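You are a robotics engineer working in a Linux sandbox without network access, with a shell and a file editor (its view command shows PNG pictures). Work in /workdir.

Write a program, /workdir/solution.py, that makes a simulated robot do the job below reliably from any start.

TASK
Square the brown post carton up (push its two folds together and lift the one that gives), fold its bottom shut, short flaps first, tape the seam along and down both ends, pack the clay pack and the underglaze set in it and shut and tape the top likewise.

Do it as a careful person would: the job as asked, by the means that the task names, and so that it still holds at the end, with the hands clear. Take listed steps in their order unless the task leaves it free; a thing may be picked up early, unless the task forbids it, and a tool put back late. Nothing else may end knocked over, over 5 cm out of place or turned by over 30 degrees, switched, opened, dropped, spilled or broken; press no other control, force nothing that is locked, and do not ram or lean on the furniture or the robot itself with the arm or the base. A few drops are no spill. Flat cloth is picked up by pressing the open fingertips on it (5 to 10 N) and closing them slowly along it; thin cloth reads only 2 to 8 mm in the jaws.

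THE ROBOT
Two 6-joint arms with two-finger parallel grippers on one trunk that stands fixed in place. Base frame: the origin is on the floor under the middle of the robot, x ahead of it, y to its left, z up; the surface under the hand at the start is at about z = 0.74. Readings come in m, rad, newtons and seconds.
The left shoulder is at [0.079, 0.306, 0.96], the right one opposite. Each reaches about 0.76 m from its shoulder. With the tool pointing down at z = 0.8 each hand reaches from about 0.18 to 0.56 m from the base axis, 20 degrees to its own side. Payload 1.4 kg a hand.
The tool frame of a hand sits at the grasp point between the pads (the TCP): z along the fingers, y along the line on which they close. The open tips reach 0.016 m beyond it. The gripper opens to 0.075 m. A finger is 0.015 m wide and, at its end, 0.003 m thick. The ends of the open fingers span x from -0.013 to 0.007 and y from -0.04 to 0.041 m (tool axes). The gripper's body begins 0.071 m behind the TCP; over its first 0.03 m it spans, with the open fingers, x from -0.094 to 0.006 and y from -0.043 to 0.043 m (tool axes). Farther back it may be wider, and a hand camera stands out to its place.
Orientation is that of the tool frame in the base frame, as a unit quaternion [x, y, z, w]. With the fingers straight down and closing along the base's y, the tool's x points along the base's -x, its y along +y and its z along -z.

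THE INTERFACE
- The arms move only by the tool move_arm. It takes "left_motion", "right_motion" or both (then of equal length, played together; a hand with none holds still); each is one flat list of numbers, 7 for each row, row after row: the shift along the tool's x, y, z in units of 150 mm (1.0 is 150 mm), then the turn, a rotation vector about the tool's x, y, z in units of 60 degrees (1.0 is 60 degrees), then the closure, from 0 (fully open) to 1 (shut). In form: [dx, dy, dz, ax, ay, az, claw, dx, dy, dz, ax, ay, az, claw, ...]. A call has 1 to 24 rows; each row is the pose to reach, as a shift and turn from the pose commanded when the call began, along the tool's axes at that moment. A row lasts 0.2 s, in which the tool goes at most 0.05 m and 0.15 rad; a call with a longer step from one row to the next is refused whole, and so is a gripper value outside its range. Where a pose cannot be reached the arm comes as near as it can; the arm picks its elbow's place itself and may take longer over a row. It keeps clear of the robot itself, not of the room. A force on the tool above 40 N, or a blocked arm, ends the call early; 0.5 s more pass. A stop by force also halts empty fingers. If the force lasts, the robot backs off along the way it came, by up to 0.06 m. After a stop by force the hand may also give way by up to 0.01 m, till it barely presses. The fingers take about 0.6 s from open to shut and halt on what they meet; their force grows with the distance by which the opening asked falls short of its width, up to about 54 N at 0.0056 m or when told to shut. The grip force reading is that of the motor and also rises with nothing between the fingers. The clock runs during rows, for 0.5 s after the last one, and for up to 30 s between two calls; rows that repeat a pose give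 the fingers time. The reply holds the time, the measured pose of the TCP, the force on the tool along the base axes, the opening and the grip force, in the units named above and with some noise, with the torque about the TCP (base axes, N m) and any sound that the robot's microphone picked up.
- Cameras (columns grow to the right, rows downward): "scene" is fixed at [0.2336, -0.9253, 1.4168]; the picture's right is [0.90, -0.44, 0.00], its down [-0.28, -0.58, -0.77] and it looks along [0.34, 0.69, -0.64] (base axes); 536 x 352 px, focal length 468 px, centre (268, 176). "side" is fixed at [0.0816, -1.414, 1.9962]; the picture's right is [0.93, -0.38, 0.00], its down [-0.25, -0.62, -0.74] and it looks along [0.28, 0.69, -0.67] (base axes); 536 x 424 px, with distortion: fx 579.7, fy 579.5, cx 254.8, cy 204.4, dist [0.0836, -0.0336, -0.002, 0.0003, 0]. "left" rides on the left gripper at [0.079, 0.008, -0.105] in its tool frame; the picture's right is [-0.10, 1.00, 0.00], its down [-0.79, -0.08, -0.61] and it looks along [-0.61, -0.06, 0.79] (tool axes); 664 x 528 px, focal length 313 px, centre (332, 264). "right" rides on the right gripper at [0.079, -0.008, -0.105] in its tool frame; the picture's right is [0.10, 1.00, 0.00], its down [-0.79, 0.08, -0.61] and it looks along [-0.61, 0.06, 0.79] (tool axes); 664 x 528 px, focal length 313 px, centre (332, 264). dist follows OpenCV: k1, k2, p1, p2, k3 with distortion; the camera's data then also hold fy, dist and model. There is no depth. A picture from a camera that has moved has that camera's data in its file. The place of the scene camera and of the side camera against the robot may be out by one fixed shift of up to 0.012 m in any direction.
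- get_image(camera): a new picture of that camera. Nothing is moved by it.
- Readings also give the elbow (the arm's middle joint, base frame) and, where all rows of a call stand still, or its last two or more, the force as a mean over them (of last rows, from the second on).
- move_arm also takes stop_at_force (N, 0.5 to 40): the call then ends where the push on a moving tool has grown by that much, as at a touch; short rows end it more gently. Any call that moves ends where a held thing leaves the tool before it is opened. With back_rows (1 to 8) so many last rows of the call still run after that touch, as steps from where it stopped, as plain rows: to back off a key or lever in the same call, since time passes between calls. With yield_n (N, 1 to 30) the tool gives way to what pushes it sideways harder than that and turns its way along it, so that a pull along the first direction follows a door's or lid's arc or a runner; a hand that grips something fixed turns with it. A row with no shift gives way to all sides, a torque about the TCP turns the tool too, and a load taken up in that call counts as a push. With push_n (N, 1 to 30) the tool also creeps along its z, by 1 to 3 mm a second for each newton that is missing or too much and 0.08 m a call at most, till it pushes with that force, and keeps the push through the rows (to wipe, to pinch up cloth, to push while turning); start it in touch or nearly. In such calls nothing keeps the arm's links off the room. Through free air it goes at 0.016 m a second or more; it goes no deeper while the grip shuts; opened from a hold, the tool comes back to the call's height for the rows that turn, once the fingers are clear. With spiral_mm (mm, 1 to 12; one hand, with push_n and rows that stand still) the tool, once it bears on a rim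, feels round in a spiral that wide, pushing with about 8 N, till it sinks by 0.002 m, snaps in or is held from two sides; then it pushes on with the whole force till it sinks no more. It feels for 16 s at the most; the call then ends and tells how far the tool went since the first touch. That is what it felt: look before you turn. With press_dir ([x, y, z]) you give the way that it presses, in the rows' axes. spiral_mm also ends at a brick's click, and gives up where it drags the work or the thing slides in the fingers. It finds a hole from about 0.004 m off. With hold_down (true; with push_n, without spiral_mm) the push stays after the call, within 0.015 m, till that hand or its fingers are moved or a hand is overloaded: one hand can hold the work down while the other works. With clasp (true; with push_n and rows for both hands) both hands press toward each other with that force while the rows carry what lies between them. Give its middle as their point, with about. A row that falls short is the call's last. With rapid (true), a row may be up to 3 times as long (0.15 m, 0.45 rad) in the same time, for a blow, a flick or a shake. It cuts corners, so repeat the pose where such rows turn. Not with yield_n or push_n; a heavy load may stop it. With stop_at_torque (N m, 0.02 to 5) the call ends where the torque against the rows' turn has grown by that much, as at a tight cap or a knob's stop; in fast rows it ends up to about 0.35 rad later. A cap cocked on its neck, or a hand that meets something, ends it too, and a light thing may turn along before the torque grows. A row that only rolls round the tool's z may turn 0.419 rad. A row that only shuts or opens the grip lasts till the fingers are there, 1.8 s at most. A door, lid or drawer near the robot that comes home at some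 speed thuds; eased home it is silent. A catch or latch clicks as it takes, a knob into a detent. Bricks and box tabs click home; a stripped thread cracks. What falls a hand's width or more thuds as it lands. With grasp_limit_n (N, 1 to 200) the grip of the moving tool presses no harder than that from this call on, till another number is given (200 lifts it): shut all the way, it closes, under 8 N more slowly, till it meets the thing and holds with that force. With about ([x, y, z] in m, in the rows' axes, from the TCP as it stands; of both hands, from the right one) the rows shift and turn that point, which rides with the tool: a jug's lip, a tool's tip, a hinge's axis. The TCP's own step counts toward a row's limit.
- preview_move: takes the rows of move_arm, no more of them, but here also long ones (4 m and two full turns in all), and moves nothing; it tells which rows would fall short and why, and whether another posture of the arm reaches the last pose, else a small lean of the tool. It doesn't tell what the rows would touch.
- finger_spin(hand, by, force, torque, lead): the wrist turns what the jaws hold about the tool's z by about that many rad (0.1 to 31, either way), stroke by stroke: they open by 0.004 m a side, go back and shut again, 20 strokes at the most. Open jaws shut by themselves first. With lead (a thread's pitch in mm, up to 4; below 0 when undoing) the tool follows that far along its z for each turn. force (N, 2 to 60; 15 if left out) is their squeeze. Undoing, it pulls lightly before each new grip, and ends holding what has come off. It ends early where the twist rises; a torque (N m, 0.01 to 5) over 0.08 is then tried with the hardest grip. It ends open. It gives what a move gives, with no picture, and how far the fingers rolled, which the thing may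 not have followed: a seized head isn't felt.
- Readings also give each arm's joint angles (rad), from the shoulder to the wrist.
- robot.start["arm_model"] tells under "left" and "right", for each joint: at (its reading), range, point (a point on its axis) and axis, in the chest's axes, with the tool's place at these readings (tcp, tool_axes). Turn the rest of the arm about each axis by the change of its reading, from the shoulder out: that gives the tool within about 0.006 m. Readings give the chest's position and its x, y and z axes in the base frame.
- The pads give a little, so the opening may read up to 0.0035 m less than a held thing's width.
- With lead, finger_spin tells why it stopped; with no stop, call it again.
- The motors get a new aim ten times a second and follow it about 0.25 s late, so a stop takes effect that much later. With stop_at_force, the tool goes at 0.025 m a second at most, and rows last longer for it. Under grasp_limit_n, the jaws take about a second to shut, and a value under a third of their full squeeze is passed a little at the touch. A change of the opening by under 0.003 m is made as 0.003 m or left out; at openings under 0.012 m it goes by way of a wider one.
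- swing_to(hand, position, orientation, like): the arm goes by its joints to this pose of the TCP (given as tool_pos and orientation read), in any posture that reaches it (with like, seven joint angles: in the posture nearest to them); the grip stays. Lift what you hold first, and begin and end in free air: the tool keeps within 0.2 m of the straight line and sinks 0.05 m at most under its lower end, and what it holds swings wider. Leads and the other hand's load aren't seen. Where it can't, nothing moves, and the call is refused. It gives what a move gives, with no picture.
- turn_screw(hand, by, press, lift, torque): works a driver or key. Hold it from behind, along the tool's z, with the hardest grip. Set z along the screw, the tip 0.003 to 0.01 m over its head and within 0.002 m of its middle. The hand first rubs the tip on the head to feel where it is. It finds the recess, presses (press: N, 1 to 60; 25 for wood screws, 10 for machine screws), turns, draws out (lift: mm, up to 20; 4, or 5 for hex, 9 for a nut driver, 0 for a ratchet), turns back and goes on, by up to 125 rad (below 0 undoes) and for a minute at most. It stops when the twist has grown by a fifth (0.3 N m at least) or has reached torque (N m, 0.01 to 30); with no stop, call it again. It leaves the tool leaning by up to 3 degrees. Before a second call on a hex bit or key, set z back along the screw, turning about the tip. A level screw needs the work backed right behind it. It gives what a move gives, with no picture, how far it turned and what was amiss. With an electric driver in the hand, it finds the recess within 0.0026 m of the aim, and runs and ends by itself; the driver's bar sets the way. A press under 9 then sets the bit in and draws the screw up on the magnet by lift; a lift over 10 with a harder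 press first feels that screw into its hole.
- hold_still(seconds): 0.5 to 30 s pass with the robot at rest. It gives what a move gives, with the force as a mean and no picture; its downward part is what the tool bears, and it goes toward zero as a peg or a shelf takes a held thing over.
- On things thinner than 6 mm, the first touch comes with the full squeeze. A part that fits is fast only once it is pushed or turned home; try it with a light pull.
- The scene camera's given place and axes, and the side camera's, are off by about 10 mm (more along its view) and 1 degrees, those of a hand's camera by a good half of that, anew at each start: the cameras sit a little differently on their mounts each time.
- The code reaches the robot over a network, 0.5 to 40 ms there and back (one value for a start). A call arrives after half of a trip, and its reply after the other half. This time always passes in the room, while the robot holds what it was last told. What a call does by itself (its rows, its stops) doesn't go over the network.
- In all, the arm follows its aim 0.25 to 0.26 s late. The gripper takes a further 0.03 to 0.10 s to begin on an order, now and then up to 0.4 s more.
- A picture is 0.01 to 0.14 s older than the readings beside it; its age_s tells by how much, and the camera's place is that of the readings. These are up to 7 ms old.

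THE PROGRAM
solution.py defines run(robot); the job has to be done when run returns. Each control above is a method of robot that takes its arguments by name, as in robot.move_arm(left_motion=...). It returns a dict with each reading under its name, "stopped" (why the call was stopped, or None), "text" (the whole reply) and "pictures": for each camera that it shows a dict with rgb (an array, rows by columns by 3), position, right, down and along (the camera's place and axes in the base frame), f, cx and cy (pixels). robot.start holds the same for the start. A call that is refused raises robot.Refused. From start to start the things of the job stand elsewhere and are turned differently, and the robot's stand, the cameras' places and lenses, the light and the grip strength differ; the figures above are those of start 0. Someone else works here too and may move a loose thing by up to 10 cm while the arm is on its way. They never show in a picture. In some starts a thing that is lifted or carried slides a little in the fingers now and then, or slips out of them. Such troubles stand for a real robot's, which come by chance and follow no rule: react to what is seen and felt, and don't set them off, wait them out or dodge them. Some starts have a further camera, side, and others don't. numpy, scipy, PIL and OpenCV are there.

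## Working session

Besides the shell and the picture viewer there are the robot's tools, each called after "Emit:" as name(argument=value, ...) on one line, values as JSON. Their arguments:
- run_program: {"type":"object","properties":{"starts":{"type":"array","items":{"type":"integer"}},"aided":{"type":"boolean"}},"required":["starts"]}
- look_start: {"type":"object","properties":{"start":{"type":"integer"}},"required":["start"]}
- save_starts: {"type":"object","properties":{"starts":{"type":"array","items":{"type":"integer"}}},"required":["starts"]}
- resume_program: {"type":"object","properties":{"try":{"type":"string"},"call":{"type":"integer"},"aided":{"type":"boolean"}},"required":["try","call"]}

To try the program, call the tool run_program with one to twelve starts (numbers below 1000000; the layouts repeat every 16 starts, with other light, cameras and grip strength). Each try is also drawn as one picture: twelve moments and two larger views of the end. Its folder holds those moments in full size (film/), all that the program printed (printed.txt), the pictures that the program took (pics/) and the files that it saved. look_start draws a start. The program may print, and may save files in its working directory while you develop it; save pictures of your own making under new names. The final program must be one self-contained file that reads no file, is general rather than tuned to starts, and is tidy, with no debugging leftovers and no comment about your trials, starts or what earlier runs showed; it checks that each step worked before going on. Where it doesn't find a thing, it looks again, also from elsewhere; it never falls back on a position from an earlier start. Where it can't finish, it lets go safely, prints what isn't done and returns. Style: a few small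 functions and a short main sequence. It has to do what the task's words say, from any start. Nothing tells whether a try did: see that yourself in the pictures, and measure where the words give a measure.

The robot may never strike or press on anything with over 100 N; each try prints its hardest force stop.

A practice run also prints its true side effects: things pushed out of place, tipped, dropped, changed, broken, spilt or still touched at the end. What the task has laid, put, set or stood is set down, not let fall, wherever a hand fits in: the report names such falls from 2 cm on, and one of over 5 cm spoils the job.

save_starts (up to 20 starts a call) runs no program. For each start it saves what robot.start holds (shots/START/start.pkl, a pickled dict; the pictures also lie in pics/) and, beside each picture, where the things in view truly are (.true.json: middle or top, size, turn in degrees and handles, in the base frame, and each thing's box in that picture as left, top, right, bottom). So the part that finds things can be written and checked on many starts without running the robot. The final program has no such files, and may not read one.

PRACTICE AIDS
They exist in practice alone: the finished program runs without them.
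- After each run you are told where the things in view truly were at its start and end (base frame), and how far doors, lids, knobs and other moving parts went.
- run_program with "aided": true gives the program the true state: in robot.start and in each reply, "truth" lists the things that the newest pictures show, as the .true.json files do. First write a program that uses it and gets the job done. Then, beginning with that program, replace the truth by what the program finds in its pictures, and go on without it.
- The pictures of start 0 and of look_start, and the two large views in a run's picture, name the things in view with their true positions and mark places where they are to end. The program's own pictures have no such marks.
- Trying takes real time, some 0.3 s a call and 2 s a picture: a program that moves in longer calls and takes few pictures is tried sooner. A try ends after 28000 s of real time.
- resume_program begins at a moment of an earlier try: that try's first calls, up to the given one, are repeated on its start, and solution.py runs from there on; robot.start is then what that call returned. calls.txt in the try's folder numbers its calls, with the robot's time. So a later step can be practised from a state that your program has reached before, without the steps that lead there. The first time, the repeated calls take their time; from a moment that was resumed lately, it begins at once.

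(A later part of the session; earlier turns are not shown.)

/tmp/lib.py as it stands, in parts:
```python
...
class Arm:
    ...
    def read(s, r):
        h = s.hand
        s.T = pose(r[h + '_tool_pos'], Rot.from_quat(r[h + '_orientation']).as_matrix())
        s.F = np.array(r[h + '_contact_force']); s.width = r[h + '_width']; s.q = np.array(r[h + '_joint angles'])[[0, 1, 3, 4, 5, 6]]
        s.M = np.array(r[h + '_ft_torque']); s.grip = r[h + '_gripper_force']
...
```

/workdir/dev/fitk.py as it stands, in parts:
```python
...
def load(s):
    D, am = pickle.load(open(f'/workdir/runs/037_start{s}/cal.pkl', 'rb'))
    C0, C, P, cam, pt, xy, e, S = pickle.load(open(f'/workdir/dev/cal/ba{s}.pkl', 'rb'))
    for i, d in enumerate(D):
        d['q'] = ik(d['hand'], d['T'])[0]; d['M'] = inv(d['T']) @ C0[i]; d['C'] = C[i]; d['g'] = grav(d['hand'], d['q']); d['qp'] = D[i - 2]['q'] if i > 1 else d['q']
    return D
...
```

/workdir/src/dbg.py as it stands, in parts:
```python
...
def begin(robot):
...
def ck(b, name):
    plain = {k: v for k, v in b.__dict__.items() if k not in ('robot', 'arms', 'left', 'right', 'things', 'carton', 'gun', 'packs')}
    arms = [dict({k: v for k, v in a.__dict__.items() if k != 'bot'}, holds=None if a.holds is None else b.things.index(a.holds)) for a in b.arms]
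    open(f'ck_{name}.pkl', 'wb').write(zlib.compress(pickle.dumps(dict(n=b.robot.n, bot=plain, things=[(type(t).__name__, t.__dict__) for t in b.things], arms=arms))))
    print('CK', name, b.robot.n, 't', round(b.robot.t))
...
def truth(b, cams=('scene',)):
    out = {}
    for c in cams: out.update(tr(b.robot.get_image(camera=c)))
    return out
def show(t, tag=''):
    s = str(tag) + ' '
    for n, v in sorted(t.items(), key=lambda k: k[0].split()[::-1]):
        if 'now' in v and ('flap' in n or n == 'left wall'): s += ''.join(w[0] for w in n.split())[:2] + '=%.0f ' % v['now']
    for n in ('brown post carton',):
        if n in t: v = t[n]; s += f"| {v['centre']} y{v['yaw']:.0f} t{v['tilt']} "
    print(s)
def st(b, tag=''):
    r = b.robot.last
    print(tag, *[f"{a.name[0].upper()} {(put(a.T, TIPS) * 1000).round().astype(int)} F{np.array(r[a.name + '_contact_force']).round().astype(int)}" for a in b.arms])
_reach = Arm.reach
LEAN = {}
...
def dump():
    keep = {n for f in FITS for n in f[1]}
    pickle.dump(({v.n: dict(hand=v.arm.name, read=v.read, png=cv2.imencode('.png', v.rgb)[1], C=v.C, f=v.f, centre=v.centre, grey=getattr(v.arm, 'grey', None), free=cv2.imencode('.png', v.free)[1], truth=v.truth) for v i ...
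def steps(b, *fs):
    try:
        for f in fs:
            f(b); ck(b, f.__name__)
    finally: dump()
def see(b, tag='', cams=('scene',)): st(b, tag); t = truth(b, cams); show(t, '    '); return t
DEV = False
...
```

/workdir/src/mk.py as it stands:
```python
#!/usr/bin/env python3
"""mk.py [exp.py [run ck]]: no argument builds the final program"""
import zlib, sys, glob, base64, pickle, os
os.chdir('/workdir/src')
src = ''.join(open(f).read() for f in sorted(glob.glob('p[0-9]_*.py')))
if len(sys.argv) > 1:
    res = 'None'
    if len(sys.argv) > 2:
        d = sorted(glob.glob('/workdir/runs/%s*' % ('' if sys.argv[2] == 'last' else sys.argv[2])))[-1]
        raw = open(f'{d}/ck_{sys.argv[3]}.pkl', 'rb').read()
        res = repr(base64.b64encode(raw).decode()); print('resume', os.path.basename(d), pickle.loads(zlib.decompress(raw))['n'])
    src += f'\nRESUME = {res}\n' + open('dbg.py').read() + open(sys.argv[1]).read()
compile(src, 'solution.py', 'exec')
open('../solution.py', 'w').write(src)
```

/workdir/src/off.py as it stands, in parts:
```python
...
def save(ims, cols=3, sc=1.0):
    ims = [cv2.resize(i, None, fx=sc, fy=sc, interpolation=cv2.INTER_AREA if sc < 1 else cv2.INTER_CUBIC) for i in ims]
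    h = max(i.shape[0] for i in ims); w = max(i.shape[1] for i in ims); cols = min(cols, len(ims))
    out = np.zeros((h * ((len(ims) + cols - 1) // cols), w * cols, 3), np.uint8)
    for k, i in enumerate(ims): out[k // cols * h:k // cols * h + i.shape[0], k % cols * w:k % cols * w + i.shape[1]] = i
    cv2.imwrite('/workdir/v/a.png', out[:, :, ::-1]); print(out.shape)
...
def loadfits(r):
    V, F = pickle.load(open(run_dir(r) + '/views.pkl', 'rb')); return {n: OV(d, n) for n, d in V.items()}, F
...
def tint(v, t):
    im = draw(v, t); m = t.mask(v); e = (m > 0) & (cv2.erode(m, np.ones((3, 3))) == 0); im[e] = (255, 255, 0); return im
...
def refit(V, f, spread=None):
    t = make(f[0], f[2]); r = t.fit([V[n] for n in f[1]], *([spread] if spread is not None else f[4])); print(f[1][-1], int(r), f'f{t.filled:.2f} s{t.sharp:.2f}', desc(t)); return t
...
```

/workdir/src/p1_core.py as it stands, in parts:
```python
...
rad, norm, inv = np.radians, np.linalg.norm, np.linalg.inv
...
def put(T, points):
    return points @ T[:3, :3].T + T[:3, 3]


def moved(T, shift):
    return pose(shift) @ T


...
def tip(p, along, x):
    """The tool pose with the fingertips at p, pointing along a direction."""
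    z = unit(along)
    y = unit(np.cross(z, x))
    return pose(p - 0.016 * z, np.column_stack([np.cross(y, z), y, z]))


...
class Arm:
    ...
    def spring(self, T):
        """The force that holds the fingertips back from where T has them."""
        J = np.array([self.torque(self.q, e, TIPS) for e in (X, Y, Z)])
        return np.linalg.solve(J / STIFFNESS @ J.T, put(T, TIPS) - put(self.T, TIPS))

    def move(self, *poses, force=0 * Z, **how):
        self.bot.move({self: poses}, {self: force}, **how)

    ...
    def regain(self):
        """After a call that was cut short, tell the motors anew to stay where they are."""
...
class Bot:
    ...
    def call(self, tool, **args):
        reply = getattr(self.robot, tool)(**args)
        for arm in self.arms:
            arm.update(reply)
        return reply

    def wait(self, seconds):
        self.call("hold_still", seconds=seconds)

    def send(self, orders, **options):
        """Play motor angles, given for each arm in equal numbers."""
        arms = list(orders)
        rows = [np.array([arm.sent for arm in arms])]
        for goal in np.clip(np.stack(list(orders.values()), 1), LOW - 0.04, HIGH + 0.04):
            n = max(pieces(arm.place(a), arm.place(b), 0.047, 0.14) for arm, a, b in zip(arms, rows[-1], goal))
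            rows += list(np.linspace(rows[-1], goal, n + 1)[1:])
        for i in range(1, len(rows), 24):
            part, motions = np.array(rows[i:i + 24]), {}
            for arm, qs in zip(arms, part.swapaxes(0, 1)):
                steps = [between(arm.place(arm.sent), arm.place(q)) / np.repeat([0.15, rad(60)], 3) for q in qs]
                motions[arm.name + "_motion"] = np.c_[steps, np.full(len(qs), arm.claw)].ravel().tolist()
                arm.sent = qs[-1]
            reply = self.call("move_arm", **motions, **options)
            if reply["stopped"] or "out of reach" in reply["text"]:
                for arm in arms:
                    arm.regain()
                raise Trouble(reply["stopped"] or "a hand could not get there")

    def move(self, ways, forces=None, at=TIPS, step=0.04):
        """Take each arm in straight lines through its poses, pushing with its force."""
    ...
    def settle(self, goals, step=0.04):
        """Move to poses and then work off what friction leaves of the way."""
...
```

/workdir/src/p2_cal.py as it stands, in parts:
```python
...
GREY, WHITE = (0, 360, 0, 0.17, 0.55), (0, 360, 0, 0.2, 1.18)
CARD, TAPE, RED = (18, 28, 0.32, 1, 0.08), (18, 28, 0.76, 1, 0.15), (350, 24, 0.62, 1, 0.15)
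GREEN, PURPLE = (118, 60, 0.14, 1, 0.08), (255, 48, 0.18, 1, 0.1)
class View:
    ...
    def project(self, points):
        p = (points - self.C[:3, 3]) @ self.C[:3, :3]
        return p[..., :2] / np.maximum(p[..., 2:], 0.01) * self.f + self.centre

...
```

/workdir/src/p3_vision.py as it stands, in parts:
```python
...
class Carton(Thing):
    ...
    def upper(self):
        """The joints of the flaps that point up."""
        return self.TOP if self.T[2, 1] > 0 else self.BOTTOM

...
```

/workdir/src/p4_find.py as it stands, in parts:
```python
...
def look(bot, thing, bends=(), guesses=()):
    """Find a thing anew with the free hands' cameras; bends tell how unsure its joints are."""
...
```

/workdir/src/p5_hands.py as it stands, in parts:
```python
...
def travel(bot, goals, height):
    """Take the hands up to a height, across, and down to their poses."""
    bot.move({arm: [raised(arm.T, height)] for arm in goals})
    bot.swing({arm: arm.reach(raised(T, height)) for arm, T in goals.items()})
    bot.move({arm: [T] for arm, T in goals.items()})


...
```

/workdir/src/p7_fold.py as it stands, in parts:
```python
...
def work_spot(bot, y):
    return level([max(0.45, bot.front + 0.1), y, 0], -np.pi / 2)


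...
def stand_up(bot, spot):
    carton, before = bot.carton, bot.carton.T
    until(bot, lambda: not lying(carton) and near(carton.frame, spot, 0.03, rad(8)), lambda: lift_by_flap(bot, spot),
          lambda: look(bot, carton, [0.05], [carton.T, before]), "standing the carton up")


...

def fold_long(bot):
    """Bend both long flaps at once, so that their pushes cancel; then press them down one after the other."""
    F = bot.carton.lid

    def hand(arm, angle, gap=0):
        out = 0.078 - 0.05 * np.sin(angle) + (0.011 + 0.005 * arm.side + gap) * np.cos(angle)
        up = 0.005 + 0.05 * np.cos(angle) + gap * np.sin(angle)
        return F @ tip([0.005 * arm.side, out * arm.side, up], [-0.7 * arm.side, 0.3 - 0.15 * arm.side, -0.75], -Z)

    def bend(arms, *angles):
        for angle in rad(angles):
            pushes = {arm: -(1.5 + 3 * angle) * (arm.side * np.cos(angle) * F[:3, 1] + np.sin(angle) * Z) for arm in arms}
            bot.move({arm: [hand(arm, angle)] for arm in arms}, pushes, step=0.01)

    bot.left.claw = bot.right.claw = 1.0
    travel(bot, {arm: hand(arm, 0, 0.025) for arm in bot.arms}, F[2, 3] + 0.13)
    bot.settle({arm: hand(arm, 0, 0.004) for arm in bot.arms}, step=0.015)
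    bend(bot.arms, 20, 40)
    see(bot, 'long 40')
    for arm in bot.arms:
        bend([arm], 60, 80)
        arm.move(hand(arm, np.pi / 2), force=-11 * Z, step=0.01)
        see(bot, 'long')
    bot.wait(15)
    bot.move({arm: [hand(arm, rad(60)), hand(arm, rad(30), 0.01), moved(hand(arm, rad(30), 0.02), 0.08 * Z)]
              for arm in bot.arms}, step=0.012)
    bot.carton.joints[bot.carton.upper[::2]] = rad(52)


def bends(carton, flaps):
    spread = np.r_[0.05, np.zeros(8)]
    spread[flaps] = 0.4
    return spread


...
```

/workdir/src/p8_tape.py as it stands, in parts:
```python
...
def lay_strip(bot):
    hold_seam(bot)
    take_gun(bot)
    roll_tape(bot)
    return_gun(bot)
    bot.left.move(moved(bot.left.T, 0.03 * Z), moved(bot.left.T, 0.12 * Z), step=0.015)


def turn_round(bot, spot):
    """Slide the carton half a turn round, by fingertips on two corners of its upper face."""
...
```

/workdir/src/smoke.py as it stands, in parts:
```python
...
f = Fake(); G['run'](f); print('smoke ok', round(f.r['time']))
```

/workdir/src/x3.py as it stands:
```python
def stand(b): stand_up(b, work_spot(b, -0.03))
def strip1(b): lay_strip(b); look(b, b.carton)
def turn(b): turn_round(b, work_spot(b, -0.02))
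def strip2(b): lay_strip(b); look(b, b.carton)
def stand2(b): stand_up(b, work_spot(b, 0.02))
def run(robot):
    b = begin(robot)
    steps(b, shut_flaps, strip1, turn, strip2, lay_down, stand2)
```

Emit:
resume_program(try="048_start4", call=177, aided=true)

```text
start 4: the program crashed; ended at 449 s after 91 calls; force stops 0; side effects: none; picture: runs/049_start4/film.png
truly, at the start (base frame, m): brown post carton middle [0.503, -0.067, 0.742], turned -91.0 degrees; clay pack middle [0.441, 0.291, 0.757], turned -136.0 degrees; brown post carton inside top [0.459, -0.066, 0.818], turned -91.0 degrees; underglaze set middle [0.432, 0.163, 0.758], turned 16.0 degrees; red tape gun middle [0.511, -0.511, 0.769], turned 27.0 degrees; brown post carton left bottom flap middle [0.419, -0.03, 0.748], turned to 0.0 degrees (shut 90.0, open 0.0); brown post carton front bottom flap middle [0.415, -0.065, 0.742], turned to 0.0 degrees (shut 90.0, open 0.0); brown post carton left wall middle [0.504, -0.032, 0.748], turned to 2.0 degrees (shut 90.0, open 0.0); brown post carton right bottom flap middle [0.414, -0.25, 0.744], turned to -0.0 degrees (shut 90.0, open 0.0); brown post carton back bottom flap middle [0.411, -0.215, 0.751], turned to 0.0 degrees (shut 90.0, open 0.0); brown post carton right wall middle [0.499, -0.252, 0.744], turned to 2.0 degrees (shut 90.0, open 0.0); brown post carton left top flap middle [0.589, -0.034, 0.748], turned to 0.0 degrees (shut 90.0, open 0.0); brown post carton back wall middle [0.5, -0.217, 0.751], turned to 178.0 degrees (shut 90.0, open 0.0); brown post carton front top flap middle [0.592, -0.069, 0.742], turned to 0.0 degrees (shut 90.0, open 0.0); cloths class drawer middle [0.434, -0.892, 1.005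], slid to 0.0 (shut 0.0, open 0.176); kidneys class drawer middle [0.434, -0.892, 0.897], slid to 0.0 (shut 0.0, open 0.176)
truly, at the end (base frame, m): brown post carton middle [0.245, 0.033, 0.86], turned -116.0 degrees; clay pack middle [0.502, 0.359, 0.757], turned 180.0 degrees; brown post carton inside top [0.309, -0.002, 0.911], turned -116.0 degrees; underglaze set middle [0.374, 0.36, 0.758], turned 0.0 degrees; brown post carton left bottom flap middle [0.341, 0.064, 0.919], turned to 87.7 degrees (shut 90.0, open 0.0); brown post carton front bottom flap middle [0.244, 0.029, 0.949], turned to 11.1 degrees (shut 90.0, open 0.0); brown post carton left wall middle [0.363, 0.098, 0.873], turned to 89.3 degrees (shut 90.0, open 0.0); brown post carton right bottom flap middle [0.276, -0.068, 0.91], turned to 87.8 degrees (shut 90.0, open 0.0); brown post carton right wall middle [0.264, -0.102, 0.86], turned to 89.3 degrees (shut 90.0, open 0.0); brown post carton back bottom flap middle [0.363, -0.033, 0.958], turned to 17.4 degrees (shut 90.0, open 0.0); brown post carton left top flap middle [0.371, 0.1, 0.788], turned to -0.0 degrees (shut 90.0, open 0.0); brown post carton back wall middle [0.382, -0.037, 0.872], turned to 90.7 degrees (shut 90.0, open 0.0); brown post carton right top flap middle [0.272, -0.1, 0.775], turned to 0.2 degrees (shut 90.0, open 0.0); brown post carton front top flap middle [0.255, 0.034, 0.772], turned to 1.9 degrees (shut 90.0, open 0.0); brown post carton back top flap middle [0.39, -0.035, 0.784], turned to 0.0 degrees (shut 90.0, open 0.0); red tape gun middle [0.511, -0.511, 0.769], turned 27.0 degrees
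truly, parts that move: brown post carton left bottom flap turns from 90 (shut) to 0 (open) degrees: 0 at the start, -0.4 to 145.1 on the way, 87.7 at the end; brown post carton front bottom flap turns from 90 (shut) to 0 (open) degrees: 0 at the start, 0 to 26.2 on the way, 11.1 at the end; brown post carton left wall turns from 90 (shut) to 0 (open) degrees: 2 at the start, 2 to 92.4 on the way, 89.3 at the end; brown post carton right bottom flap turns from 90 (shut) to 0 (open) degrees: -0 at the start, -0 to 145 on the way, 87.8 at the end; brown post carton back bottom flap turns from 90 (shut) to 0 (open) degrees: 0 at the start, -10.8 to 36.2 on the way, 17.4 at the end; brown post carton right wall turns from 90 (shut) to 0 (open) degrees: 2 at the start, 2 to 92.4 on the way, 89.3 at the end; brown post carton left top flap turns from 90 (shut) to 0 (open) degrees: 0 at the start, 0 to 0 on the way, -0 at the end; brown post carton back wall turns from 90 (shut) to 0 (open) degrees: 178 at the start, 87.6 to 178 on the way, 90.7 at the end
0.61 [410 -33 127] y-108 err [-1  3  1] y -108.0 [89 11 89 21 89  0  0  0  0]
    true bb=18 fb=11 lb=88 rb=88 bt=0 ft=2 lt=-0 rt=-0 lw=89 | [0.338, -0.012, 0.866] y-108 t90 
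long 40 L [368 -25 251] F[-3  1 -2] R [439 -56 206] F[4 1 2]
     bb=19 fb=11 lb=88 rb=88 bt=-1 ft=2 lt=-0 rt=-0 lw=89 | [0.306, 0.007, 0.866] y-114 t90 
long L [370 -26 199] F[ 0  2 12] R [440 -56 206] F[2 0 0]
     bb=18 fb=18 lb=88 rb=88 bt=-1 ft=5 lt=-0 rt=-0 lw=89 | [0.301, 0.009, 0.866] y-114 t90 
long L [369 -26 196] F[ 0  0 12] R [428 -58 185] F[ 0 -1 16]
     bb=28 fb=22 lb=88 rb=88 bt=-2 ft=9 lt=-0 rt=-0 lw=88 | [0.296, 0.012, 0.866] y-114 t90 
fit 245 carton 1 f0.97 s0.54 [364  -9 127] y-116 err [0 8 1] y -116.0 [85 11 89 13 89  0  0  0  0]
    true bb=18 fb=11 lb=88 rb=88 bt=0 ft=2 lt=-0 rt=-0 lw=89 | [0.295, 0.016, 0.866] y-116 t90 
long 40 L [326  -1 249] F[-3  1 -2] R [390 -44 207] F[1 0 1]
     bb=18 fb=11 lb=88 rb=88 bt=-0 ft=2 lt=-0 rt=0 lw=88 | [0.267, 0.028, 0.863] y-118 t86 
long L [322  -1 194] F[ 0  0 13] R [390 -44 207] F[2 1 1]
     bb=18 fb=25 lb=88 rb=88 bt=-0 ft=9 lt=-0 rt=0 lw=88 | [0.253, 0.033, 0.86] y-119 t84 
long L [324   1 193] F[ 0  1 12] R [378 -38 185] F[-2 -1 18]
     bb=28 fb=26 lb=88 rb=88 bt=-0 ft=9 lt=-0 rt=0 lw=88 | [0.248, 0.033, 0.861] y-116 t86 
fit 268 carton 1 f0.97 s0.38 [317   3 127] y-115 err [3 2 7] y -116.0 [85 72 89 30 89  0  0  0  0]
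    true bb=17 fb=11 lb=88 rb=88 bt=0 ft=2 lt=-0 rt=0 lw=89 | [0.245, 0.033, 0.86] y-116 t86 
Traceback (most recent call last):
  File "solution.py", line 1273, in run
    steps(b, shut_flaps, strip1, turn, strip2, lay_down, stand2)
    ~~~~~^^^^^^^^^^^^^^^^^^^^^^^^^^^^^^^^^^^^^^^^^^^^^^^^^^^^^^^
  File "solution.py", line 1259, in steps
    f(b); ck(b, f.__name__)
    ~^^^
  File "solution.py", line 1073, in shut_flaps
    until(bot, lambda: carton.joints[long].min() > rad(36), lambda: fold_long(bot),
    ~~~~~^^^^^^^^^^^^^^^^^^^^^^^^^^^^^^^^^^^^^^^^^^^^^^^^^^^^^^^^^^^^^^^^^^^^^^^^^^
  File "solution.py", line 825, in until
    raise Trouble(f"{what} did not work")
<run_path>.Trouble: folding the long flaps did not work
```

```bash
cd /workdir; head -12 runs/049_start4/printed.txt; ls runs/049_start4/pics | head -12; python3 dev/mon.py 049 scene@0:6 3 1.6 150,20,420,220
```

```text
CK short 177 t 0
long 40 L [389 -34 217] F[-7  2  2] R [519 -42 224] F[8 0 5]
     bb=25 fb=12 lb=88 rb=88 bt=2 ft=-0 lt=-0 rt=-0 lw=91 | [0.383, -0.04, 0.866] y-93 t90 
long L [377 -14 139] F[-7 -1  9] R [520 -43 222] F[8 0 2]
     bb=26 fb=26 lb=88 rb=88 bt=0 ft=-0 lt=-0 rt=-0 lw=92 | [0.387, -0.04, 0.866] y-95 t90 
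folding the long flaps: stopped in row 5 (right hand): the arm was blocked; the commanded pose is now the measured one
fit 199 carton 1 f0.97 s0.68 [461 -44 127] y-100 err [-1  5  1] y -101.0 [90 12 89 22 89  0  0  0  0]
    true bb=18 fb=12 lb=88 rb=88 ft=-0 lt=-0 rt=-0 lw=91 | [0.387, -0.036, 0.866] y-101 t90 
long 40 L [417 -43 256] F[-3  2 -1] R [494 -60 205] F[ 0 -1  1]
     bb=19 fb=12 lb=88 rb=88 bt=-0 ft=1 lt=-0 rt=-0 lw=91 | [0.351, -0.02, 0.866] y-106 t90 
long L [418 -42 199] F[ 0  2 12] R [492 -59 204] F[5 1 0]
     bb=18 fb=16 lb=88 rb=88 bt=-0 ft=4 lt=-0 rt=-0 lw=90 | [0.347, -0.018, 0.866] y-106 t90 
207_right.json
207_right.png
218_scene.json
218_scene.png
222_scene.json
222_scene.png
229_left.json
229_left.png
230_right.json
230_right.png
241_scene.json
241_scene.png
/workdir/runs/049_start4 6 (640, 1296, 3)
```

View /workdir/v/a.png

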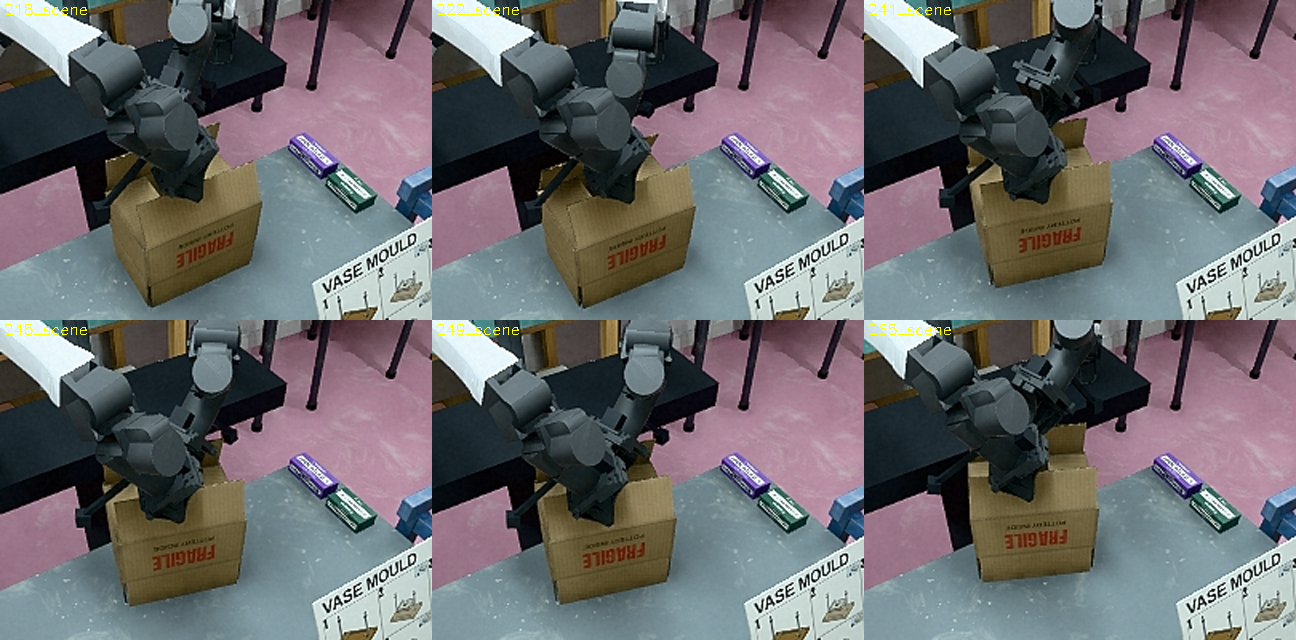

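```bash
cd /workdir; sed -n '176,215p' runs/049_start4/calls.txt | cut -c1-220; python3 - <<'E'
import json
for n in ('218_scene','241_scene'):
    d=json.load(open(f'/workdir/runs/049_start4/pics/{n}.json')); print(list(d.keys()))
E
```

```text
176 295.2 s get_image
177 295.3 s get_image
178 296.6 s move_arm
179 300.5 s move_arm
180 301.4 s move_arm
181 302.4 s move_arm
182 303.1 s move_arm
183 303.9 s move_arm
184 304.7 s move_arm
185 305.9 s move_arm
186 307.0 s move_arm
187 307.1 s get_image
188 308.2 s move_arm
189 309.8 s move_arm
190 311.3 s move_arm
191 311.3 s get_image
192 312.5 s move_arm
193 313.8 s move_arm
194 315.9 s move_arm
195 316.6 s swing_to
196 318.8 s move_arm
197 321.6 s move_arm
198 321.6 s get_image
199 321.6 s get_image
200 323.4 s move_arm
201 327.2 s move_arm
202 328.4 s move_arm
203 329.5 s move_arm
204 330.2 s move_arm
205 331.1 s move_arm
206 332.1 s move_arm
207 333.3 s move_arm
208 334.9 s move_arm
209 334.9 s get_image
210 336.4 s move_arm
211 337.9 s move_arm
212 339.2 s move_arm
213 339.2 s get_image
214 340.3 s move_arm
215 341.2 s move_arm
['position', 'right', 'down', 'along', 'f', 'cx', 'cy', 'age_s']
['position', 'right', 'down', 'along', 'f', 'cx', 'cy', 'age_s']
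```

```bash
cd /workdir/src; python3 - <<'E'
s=open('p1_core.py').read()
s=s.replace("""                for arm in arms:
                    arm.regain()""","""                for arm in self.arms:
                    arm.regain()""")
open('p1_core.py','w').write(s)
s=open('p7_fold.py').read()
a=s.index('def fold_long'); b=s.index('def bends')
s=s[:a]+'''def fold_long(bot):
    """Bend both long flaps at once, so that their pushes cancel; then press them down one after the other."""
    F = bot.carton.lid
    pushes = {arm: -3 * arm.side * F[:3, 1] for arm in bot.arms}

    def hand(arm, angle, gap=0):
        out = 0.078 - 0.057 * np.sin(angle) + (0.009 + 0.004 * arm.side + gap) * np.cos(angle)
        up = 0.007 + 0.057 * np.cos(angle) + gap * np.sin(angle)
        return F @ tip([0.005 * arm.side, out * arm.side, up], [-0.7 * arm.side, 0.25 - 0.13 * arm.side, -0.75], -Z)

    def bend(arms, angles):
        for angle in rad(angles):
            bot.move({arm: [hand(arm, angle)] for arm in arms}, pushes, step=0.012)
            for arm in arms:
                more = pushes[arm] + 0.7 * arm.spring(hand(arm, angle))
                pushes[arm] = more * min(1, 13 / norm(more))
            see(bot, f'long {np.degrees(angle):.0f} {[p.round() for p in pushes.values()]}')

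    bot.left.claw = bot.right.claw = 1.0
    travel(bot, {arm: hand(arm, 0, 0.025) for arm in bot.arms}, F[2, 3] + 0.13)
    bot.settle({arm: hand(arm, 0, 0.004) for arm in bot.arms}, step=0.015)
    bend(bot.arms, range(10, 51, 10))
    for arm in bot.arms:
        bend([arm], range(60, 91, 10))
    bot.wait(15)
    bot.move({arm: [hand(arm, rad(60)), hand(arm, rad(30), 0.01), moved(hand(arm, rad(30), 0.02), 0.08 * Z)]
              for arm in bot.arms}, step=0.012)
    bot.carton.joints[bot.carton.upper[::2]] = rad(50)


'''+s[b:]
open('p7_fold.py','w').write(s)
s=open('dbg.py').read()
s=s.replace("def see(b, tag='', cams=('scene',)): st(b, tag); t = truth(b, cams); show(t, '    '); return t","def see(b, tag='', cams=('scene',)): st(b, tag, ' '); t = truth(b, cams); show(t); return t")
s=s.replace("def st(b, tag=''):","def st(b, tag='', end='\\n'):").replace("for a in b.arms])\n_reach","for a in b.arms], end=end)\n_reach")
s=s.replace("if 'now' in v and ('flap' in n or n == 'left wall'): s +=","if 'now' in v and ('flap' in n and abs(v['now']) > 3 or n == 'left wall'): s +=")
s=s.replace("""        for f in fs:
            f(b); ck(b, f.__name__)
    finally: dump()""","""        for f in fs:
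            f(b); ck(b, f.__name__)
    except Trouble as e: print('FAILED', f.__name__, e)
    finally: dump()""")
open('dbg.py','w').write(s)
E
python3 mk.py x3.py 048 short && python3 smoke.py 2>&1 | tail -30
```

```text
resume 048_start4 177
CK short 177 t 0
CK shut_flaps 199 t 38
CK strip1 248 t 125
CK turn 276 t 162
CK strip2 325 t 249
CK lay_down 340 t 280
CK stand2 352 t 302
smoke ok 302
```

Emit:
resume_program(try="048_start4", call=177, aided=true)

```text
start 4: the program ran to its end; ended at 362 s after 53 calls; force stops 0; side effects: post carton back bottom is still touched; post carton front bottom is still touched; picture: runs/050_start4/film.png
truly, at the start (base frame, m): brown post carton middle [0.503, -0.067, 0.742], turned -91.0 degrees; clay pack middle [0.441, 0.291, 0.757], turned -136.0 degrees; brown post carton inside top [0.459, -0.066, 0.818], turned -91.0 degrees; underglaze set middle [0.432, 0.163, 0.758], turned 16.0 degrees; red tape gun middle [0.511, -0.511, 0.769], turned 27.0 degrees; brown post carton left bottom flap middle [0.419, -0.03, 0.748], turned to 0.0 degrees (shut 90.0, open 0.0); brown post carton front bottom flap middle [0.415, -0.065, 0.742], turned to 0.0 degrees (shut 90.0, open 0.0); brown post carton left wall middle [0.504, -0.032, 0.748], turned to 2.0 degrees (shut 90.0, open 0.0); brown post carton right bottom flap middle [0.414, -0.25, 0.744], turned to -0.0 degrees (shut 90.0, open 0.0); brown post carton back bottom flap middle [0.411, -0.215, 0.751], turned to 0.0 degrees (shut 90.0, open 0.0); brown post carton right wall middle [0.499, -0.252, 0.744], turned to 2.0 degrees (shut 90.0, open 0.0); brown post carton left top flap middle [0.589, -0.034, 0.748], turned to 0.0 degrees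 (shut 90.0, open 0.0); brown post carton back wall middle [0.5, -0.217, 0.751], turned to 178.0 degrees (shut 90.0, open 0.0); brown post carton front top flap middle [0.592, -0.069, 0.742], turned to 0.0 degrees (shut 90.0, open 0.0); cloths class drawer middle [0.434, -0.892, 1.005], slid to 0.0 (shut 0.0, open 0.176); kidneys class drawer middle [0.434, -0.892, 0.897], slid to 0.0 (shut 0.0, open 0.176)
truly, at the end (base frame, m): brown post carton middle [0.374, -0.042, 0.866], turned -91.0 degrees; clay pack middle [0.502, 0.359, 0.757], turned 180.0 degrees; brown post carton inside top [0.451, -0.044, 0.911], turned -91.0 degrees; underglaze set middle [0.374, 0.36, 0.758], turned 0.0 degrees; brown post carton left bottom flap middle [0.453, 0.03, 0.913], turned to 90.1 degrees (shut 90.0, open 0.0); brown post carton left wall middle [0.454, 0.068, 0.866], turned to 89.7 degrees (shut 90.0, open 0.0); brown post carton front bottom flap middle [0.412, -0.043, 0.917], turned to 90.3 degrees (shut 90.0, open 0.0); brown post carton back bottom flap middle [0.49, -0.045, 0.917], turned to 90.3 degrees (shut 90.0, open 0.0); red tape gun middle [0.511, -0.511, 0.769], turned 27.0 degrees; brown post carton back wall middle [0.528, -0.046, 0.866], turned to 90.3 degrees (shut 90.0, open 0.0); brown post carton left top flap middle [0.454, 0.068, 0.781], turned to -0.0 degrees (shut 90.0, open 0.0); brown post carton right bottom flap middle [0.449, -0.117, 0.913], turned to 90.1 degrees (shut 90.0, open 0.0); brown post carton back top flap middle [0.526, -0.046, 0.778], turned to 2.2 degrees (shut 90.0, open 0.0); brown post carton front top flap middle [0.374, -0.042, 0.778], turned to -0.4 degrees (shut 90.0, open 0.0); brown post carton right wall middle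 [0.448, -0.156, 0.866], turned to 89.7 degrees (shut 90.0, open 0.0); brown post carton right top flap middle [0.448, -0.156, 0.782], turned to -0.0 degrees (shut 90.0, open 0.0)
truly, parts that move: brown post carton left bottom flap turns from 90 (shut) to 0 (open) degrees: 0 at the start, 0 to 90.1 on the way, 90.1 at the end; brown post carton front bottom flap turns from 90 (shut) to 0 (open) degrees: 0 at the start, 0 to 90.3 on the way, 90.3 at the end; brown post carton left wall turns from 90 (shut) to 0 (open) degrees: 2 at the start, 2 to 91.9 on the way, 89.7 at the end; brown post carton right bottom flap turns from 90 (shut) to 0 (open) degrees: -0 at the start, -0 to 90.1 on the way, 90.1 at the end; brown post carton back bottom flap turns from 90 (shut) to 0 (open) degrees: 0 at the start, 0 to 90.3 on the way, 90.3 at the end; brown post carton right wall turns from 90 (shut) to 0 (open) degrees: 2 at the start, 2 to 91.9 on the way, 89.7 at the end; brown post carton left top flap turns from 90 (shut) to 0 (open) degrees: 0 at the start, 0 to 0 on the way, -0 at the end; brown post carton back wall turns from 90 (shut) to 0 (open) degrees: 178 at the start, 88.1 to 178 on the way, 90.3 at the end
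-1] R [527 -39 245] F[7 1 3]  bb=10 fb=10 lb=88 rb=88 lw=90 | [0.381, -0.04, 0.866] y-92 t90 
long 30 [array([ 4., -0., -2.]), array([-3., -1., -1.])] L [395 -37 243] F[-7  2  1] R [523 -39 244] F[7 1 3]  bb=13 fb=14 lb=88 rb=88 lw=92 | [0.382, -0.043, 0.866] y-92 t90 
long 40 [array([ 4., -0., -2.]), array([-4., -1., -2.])] L [407 -37 237] F[-7  2  3] R [513 -39 240] F[5 0 4]  bb=21 fb=23 lb=88 rb=88 lw=92 | [0.382, -0.043, 0.866] y-92 t90 
long 50 [array([ 4.,  0., -3.]), array([-4., -0., -4.])] L [417 -38 232] F[-7  1  1] R [503 -39 236] F[6 2 6]  bb=29 fb=34 lb=88 rb=88 lw=92 | [0.382, -0.043, 0.866] y-92 t90 
long 60 [array([ 4.,  1., -3.]), array([-4., -0., -4.])] L [427 -38 223] F[-4 -2  6] R [503 -39 236] F[6 1 5]  bb=29 fb=47 lb=88 rb=88 lw=92 | [0.382, -0.043, 0.866] y-92 t90 
long 70 [array([ 3.,  2., -3.]), array([-4., -0., -4.])] L [432 -37 215] F[-3 -1  5] R [502 -38 236] F[6 1 4]  bb=29 fb=56 lb=88 rb=89 lw=92 | [0.38, -0.043, 0.866] y-92 t90 
long 80 [array([ 2.,  2., -4.]), array([-4., -0., -4.])] L [437 -37 206] F[-3 -3  5] R [501 -39 235] F[6 1 4]  bb=29 fb=66 lb=88 rb=89 lw=92 | [0.38, -0.043, 0.866] y-92 t90 
long 90 [array([ 2.,  2., -4.]), array([-4., -0., -4.])] L [438 -34 193] F[-2 -2  6] R [499 -40 233] F[8 0 6]  bb=31 fb=79 lb=89 rb=89 ft=3 lw=91 | [0.377, -0.041, 0.866] y-92 t90 
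long 60 [array([ 2.,  2., -4.]), array([-4., -0., -4.])] L [438 -34 193] F[-2 -2  5] R [484 -40 218] F[6 1 6]  bb=51 fb=79 lb=89 rb=89 ft=3 lw=91 | [0.377, -0.041, 0.866] y-92 t90 
long 70 [array([ 2.,  2., -4.]), array([-3., -0., -5.])] L [438 -33 192] F[-2 -3  5] R [478 -40 209] F[7 0 6]  bb=61 fb=80 lb=89 rb=89 ft=4 lw=91 | [0.377, -0.041, 0.866] y-92 t90 
long 80 [array([ 2.,  2., -4.]), array([-3., -0., -6.])] L [437 -30 187] F[-2 -3  4] R [478 -40 204] F[7 0 7]  bb=66 fb=84 lb=89 rb=89 ft=4 lw=91 | [0.376, -0.041, 0.866] y-92 t90 
long 90 [array([ 2.,  2., -4.]), array([-3.,  0., -7.])] L [437 -25 182] F[-2 -1  4] R [479 -40 194] F[6 0 8]  bb=73 fb=90 lb=90 rb=90 ft=5 lw=91 | [0.374, -0.04, 0.866] y-92 t90 
fit 215 carton 1 f0.96 s0.61 [449 -40 127] y-91 err [-2  4  1] y -92.0 [89 54 89 46 89  0  0  0  0]
    true bb=42 fb=53 lb=88 rb=88 lw=91 | [0.374, -0.042, 0.866] y-92 t90 
CK shut_flaps 215 t 341
held L [450  55 178] F[ 2  3 18] R [ 277 -286  311] F[1 0 2]  bb=90 fb=90 lb=90 rb=90 lw=90 | [0.374, -0.042, 0.866] y-91 t90 
fit 230 tape g 0 f0.24 s0.66 [ 515 -506   29] y29 err [4 5 0] y 27.0 
FAILED strip1 the tape gun is no longer where it was
```

```bash
cd /workdir/src; cat off.py; ls ../runs/050_start4/pics | tail -4
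```

```text
"""offline helpers"""
import glob, pickle, sys, time, os
import numpy as np
exec(''.join(open(f).read() for f in sorted(glob.glob('/workdir/src/p[0-9]_*.py'))))
np.set_printoptions(precision=4, suppress=True, linewidth=200)
class Fake:
    def __init__(s, start): s.start = start
    def get_image(s, camera): return s.reply
def fakebot(start=None):
    return Bot(Fake(start or pickle.load(open('/workdir/shots/4/start.pkl', 'rb'))))
def loadviews(b, path, keepC=True):
    L, extra = pickle.load(open(path, 'rb')); out = []
    for d in L:
        r = dict(b.robot.start); r[d['hand'] + '_joint angles'] = np.insert(d['read'], 2, 0)
        r['pictures'] = {d['hand']: dict(rgb=cv2.imdecode(d['png'], 1), f=d['f'], cx=d['centre'][0] + .5, cy=d['centre'][1] + .5)}
        b.robot.reply = r; getattr(b, d['hand']).read = d['read']; v = View(getattr(b, d['hand'])); out.append(v)
        if keepC: v.C = d['C']
    return out
def save(ims, cols=3, sc=1.0):
    ims = [cv2.resize(i, None, fx=sc, fy=sc, interpolation=cv2.INTER_AREA if sc < 1 else cv2.INTER_CUBIC) for i in ims]
    h = max(i.shape[0] for i in ims); w = max(i.shape[1] for i in ims); cols = min(cols, len(ims))
    out = np.zeros((h * ((len(ims) + cols - 1) // cols), w * cols, 3), np.uint8)
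    for k, i in enumerate(ims): out[k // cols * h:k // cols * h + i.shape[0], k % cols * w:k % cols * w + i.shape[1]] = i
    cv2.imwrite('/workdir/v/a.png', out[:, :, ::-1]); print(out.shape)
def loadcal(path):
    start, T = pickle.load(open(path + '/survey.pkl', 'rb'))[1]
    b = fakebot(start); V = loadviews(b, path + '/survey.pkl'); Cs, E = pickle.load(open(path + '/cal.pk', 'rb'))
    for v, C in zip(V, Cs): v.C = C
    for a, e in zip(b.arms, E): a.zero, a.base, a.skew = e
    return b, V, T
def draw(v, *things):
    im = v.rgb.copy()
    for t in things:
        x = np.zeros(6 + len(t.joints)); E = t.shape(x, t.edges); F = t.shape(x, t.faces)
        P = np.vstack([np.linspace(a, b, int(norm(b - a) / 0.004) + 2) for a, b in E])
        for u in v.project(P[~hidden(P, F, v.C[:3, 3])]):
            if (u > 0).all() and (u < [663, 527]).all(): im[int(u[1] + .5), int(u[0] + .5)] = (0, 255, 255)
    return im
def desc(t): return f"{t.name[:6]} {(t.T[:3, 3] * 1000).round(1)} yaw {np.degrees(heading(t.T)):.1f} z-axis {np.degrees(t.T[:2, 2]).round(2)} {np.degrees(t.joints).round().astype(int) if len(t.joints) else ''}"
def things(b):
    b.things = b.carton, b.gun, *b.packs = Carton(), Gun(), Pack('clay', [.1, .052, .034], GREEN, 3), Pack('glaze', [.12, .045, .036], PURPLE, 2)
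class OV(View):
    def __init__(s, d, n):
        s.__dict__.update(d); s.n = n; s.rgb = cv2.imdecode(d['png'], 1); s.free = cv2.imdecode(d['free'], 0); s.arm = type('A', (), dict(grey=d['grey'], name=d['hand'], side=1 if d['hand'] == 'right' else -1))
        r, g, b = np.log(cv2.GaussianBlur(s.rgb.astype(np.float32), (0, 0), 0.7) + 25).transpose(2, 0, 1); s.tone = np.dstack([r - b, 2 * g - r - b, 0.2 * (r + g + b)])
def run_dir(r): return sorted(glob.glob('/workdir/runs/%s*' % ('' if r == 'last' else r)))[-1]
def loadfits(r):
    V, F = pickle.load(open(run_dir(r) + '/views.pkl', 'rb')); return {n: OV(d, n) for n, d in V.items()}, F
def make(name, state):
    t = Carton() if name == 'carton' else Gun() if name == 'tape gun' else Pack(name, [.1, .052, .034], GREEN, 3) if 'clay' in name else Pack(name, [.12, .045, .036], PURPLE, 1.5)
    t.T, t.joints = state[0].copy(), state[1].copy(); return t
def tint(v, t):
    im = draw(v, t); m = t.mask(v); e = (m > 0) & (cv2.erode(m, np.ones((3, 3))) == 0); im[e] = (255, 255, 0); return im
def crop(v, t, im, n=330):
    c = v.project(t.T[:3, 3]); x, y = np.clip(c - n // 2, 0, [664 - n, 528 - n]).astype(int); return im[y:y + n, x:x + n]
def refit(V, f, spread=None):
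    t = make(f[0], f[2]); r = t.fit([V[n] for n in f[1]], *([spread] if spread is not None else f[4])); print(f[1][-1], int(r), f'f{t.filled:.2f} s{t.sharp:.2f}', desc(t)); return t
DEV = True
257_scene.json
257_scene.png
262_right.json
262_right.png
```

```bash
cd /workdir/src; cat > o_t.py <<'E'
exec(open('off.py').read())
V,F=loadfits('050'); f=F[-1]; t=refit(V,f); v=V[f[1][0]]
im=tint(v,t); im[v.free==0]//=2
hsv=cv2.cvtColor((cv2.blur(v.rgb,(3,3))/v.arm.grey).astype(np.float32),cv2.COLOR_RGB2HSV)
for p in ([0.035,0.02,0.027],[0.035,-0.02,0.027],[-0.05,-0.016,0.015],[-0.1,-0.016,0.015],[-0.14,-0.016,0.015]):
    x,y=v.project(put(t.T,np.array(p))).astype(int); print(x,y,v.rgb[min(y,527),x],hsv[min(y,527),x])
save([im])
E
python3 o_t.py
```

```text
230 0 f0.24 s0.66 tape g [ 515.5 -505.9   29. ] yaw 29.0 z-axis [0. 0.] 
275 15 [248 162 170] [2.169  0.4934 1.6711]
353 25 [250 160 168] [2.3854 0.5063 1.6846]
329 190 [231 140 148] [2.2131 0.5306 1.5503]
323 265 [167  52  47] [3.122  0.7968 1.1208]
318 318 [129  28  15] [5.7823 0.9142 0.8658]
(528, 664, 3)
```

View /workdir/v/a.png

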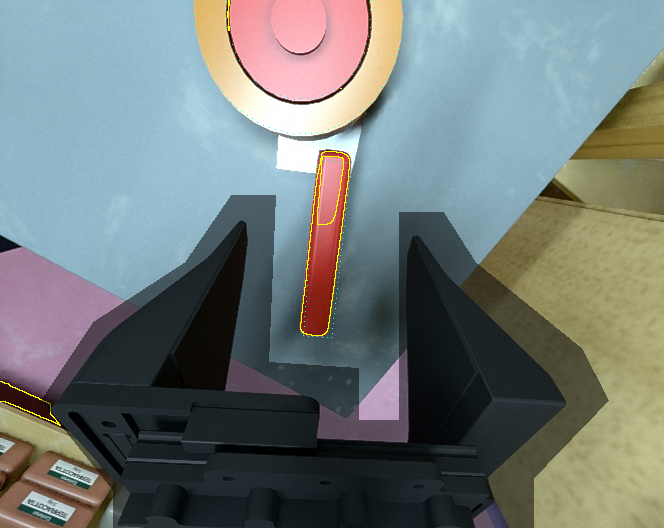

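```bash
cd /workdir/src; ls ../runs/*/survey.pkl | wc -l; ls ../runs/*/cal.pk | tr '\n' ' '; cat o_f.py o_v.py o_v2.py o_cal.py
```

```text
3
../runs/039_start0/cal.pk ../runs/039_start13/cal.pk ../runs/039_start8/cal.pk from off import *
for r in sys.argv[1:]:
    V,F=loadfits(r)
    for f in F: refit(V,f)
from off import *
for p in sys.argv[1:]:
    b,V,T=loadcal(p); things(b); t0=time.time()
    find_table(b,V); print(b.front,b.left_edge); level_by(b,V,[b.carton]); level_by(b,V,b.things); print(time.time()-t0)
    for t,k in zip(b.things,('brown post carton','red tape gun','clay pack','underglaze set')): print(desc(t),'  err',((t.T[:3,3]+.74*Z-T[k]['centre'])*1000).round(),T[k]['yaw'], round(t.filled,2), round(t.sharp,2))
from off import *
b,V,T=loadcal(sys.argv[1]); things(b); find_table(b,V); level_by(b,V,[b.carton]); t=b.packs[0]; t.seek(V,b.table); print(desc(t),T['clay pack'])
x,f=t.overlap(V[::3],np.array([.03,.03,0,0,0,.8])); print(x,f); t.T=t.changed(x)[0]; print(t.snap(V,0*x,np.array([.01,.01,0,0,0,.2])))
save([crop(v,t,tint(v,t),200) for v in V[::3]+V[1::4]],7)
from off import *
for path in sys.argv[1:]:
    start, T = pickle.load(open(path + '/survey.pkl', 'rb'))[1]
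    b = fakebot(start); V = loadviews(b, path + '/survey.pkl'); t = time.time()
    share = calibrate(b, V); print(path, 'share', round(share, 2), 'time', round(time.time() - t))
    for a in b.arms: print('  ', np.degrees(a.zero).round(2), ((a.base[:3, 3] - [0.06, -0.3 * a.side, 0.22]) * 1000).round(1), np.degrees(between(np.eye(4), a.base)[3:]).round(2), (a.skew[:3, 3] * 1000).round(1), 'start tip err', ((a.place(np.delete(start[a.name + '_joint angles'], 2) + a.zero)[:3, 3] + 0.74 * Z - start[a.name + '_tool_pos']) * 1000).round(1))
    pickle.dump(([v.C for v in V], [(a.zero, a.base, a.skew) for a in b.arms]), open(path + '/cal.pk', 'wb'))
```

```bash
cd /workdir/src; sed -i 's/(350, 24, 0.62, 1, 0.15)/(348, 24, 0.35, 1, 0.15)/' p2_cal.py; python3 o_f.py 050 | tail -2; python3 o_v.py ../runs/039_start0 ../runs/039_start13 ../runs/039_start8
cat > x3.py <<'E'
def stand(b): stand_up(b, work_spot(b, -0.03))
def strip1(b): lay_strip(b); look(b, b.carton)
def turn(b): turn_round(b, work_spot(b, -0.02))
def strip2(b): lay_strip(b); look(b, b.carton)
def stand2(b): stand_up(b, work_spot(b, 0.02))
def run(robot):
    b = begin(robot)
    steps(b, strip1, turn, strip2, lay_down, stand2)
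E
sed -i "/see(bot, f'long /d" p7_fold.py; python3 mk.py x3.py 050 shut_flaps && python3 smoke.py 2>&1 | tail -3
```

```text
215 1 f0.96 s0.61 carton [448.8 -40.4 126.7] yaw -91.5 z-axis [57.28 -1.5 ] [89 54 89 46 89  0  0  0  0]
230 1 f0.97 s0.66 tape g [ 514.3 -506.7   29. ] yaw 28.1 z-axis [0. 0.] 
0.3580000000000002 0.264000000000001
9.419059753417969
carton [ 491.9 -211.    78. ] yaw -57.2 z-axis [0. 0.] [2 0 0 0 0 0 0 0 0]   err [ 8.  2. 76.] -57.0 0.96 0.36
tape g [ 543.6 -620.4   29. ] yaw 10.1 z-axis [0. 0.]    err [14. -5.  0.] 9.0 0.82 0.57
clay [525.3  18.1  17. ] yaw 62.9 z-axis [0. 0.]    err [7. 5. 0.] 63.0 0.9 0.8
glaze [691.2  -8.7  18. ] yaw 24.7 z-axis [0. 0.]    err [14.  4.  0.] 25.0 0.93 0.49
0.30200000000000016 0.3600000000000011
8.167897939682007
carton [392.2 -10.6  78. ] yaw -84.7 z-axis [0. 0.] [2 0 0 0 0 0 0 0 0]   err [-3.  1. 76.] -85.0 0.97 0.57
tape g [ 503.2 -522.9   29. ] yaw 25.6 z-axis [0. 0.]    err [0. 4. 0.] 24.0 0.79 0.82
clay [415.8 188.7  17. ] yaw -42.8 z-axis [0. 0.]    err [-4.  2.  0.] 137.0 0.76 0.81
glaze [550.3 134.4  18. ] yaw -9.8 z-axis [0. 0.]    err [-4.  2.  0.] -10.0 0.92 0.8
0.29400000000000015 0.29600000000000104
8.074576616287231
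carton [ 476.7 -190.5   78. ] yaw -101.6 z-axis [0. 0.] [2 0 0 0 0 0 0 0 0]   err [-6. -8. 76.] -101.0 0.96 0.6
tape g [ 475.4 -636.2   29. ] yaw 11.1 z-axis [0. 0.]    err [-6. -5.  0.] 10.0 0.83 0.81
clay [520.2  78.5  17. ] yaw 60.5 z-axis [0. 0.]    err [ -4. -10.   0.] -119.0 0.88 0.64
glaze [489.5 -21.2  18. ] yaw -3.3 z-axis [0. 0.]    err [-5. -7.  0.] 177.0 0.93 0.75
resume 050_start4 215
CK lay_down 356 t 242
CK stand2 368 t 264
smoke ok 264
```

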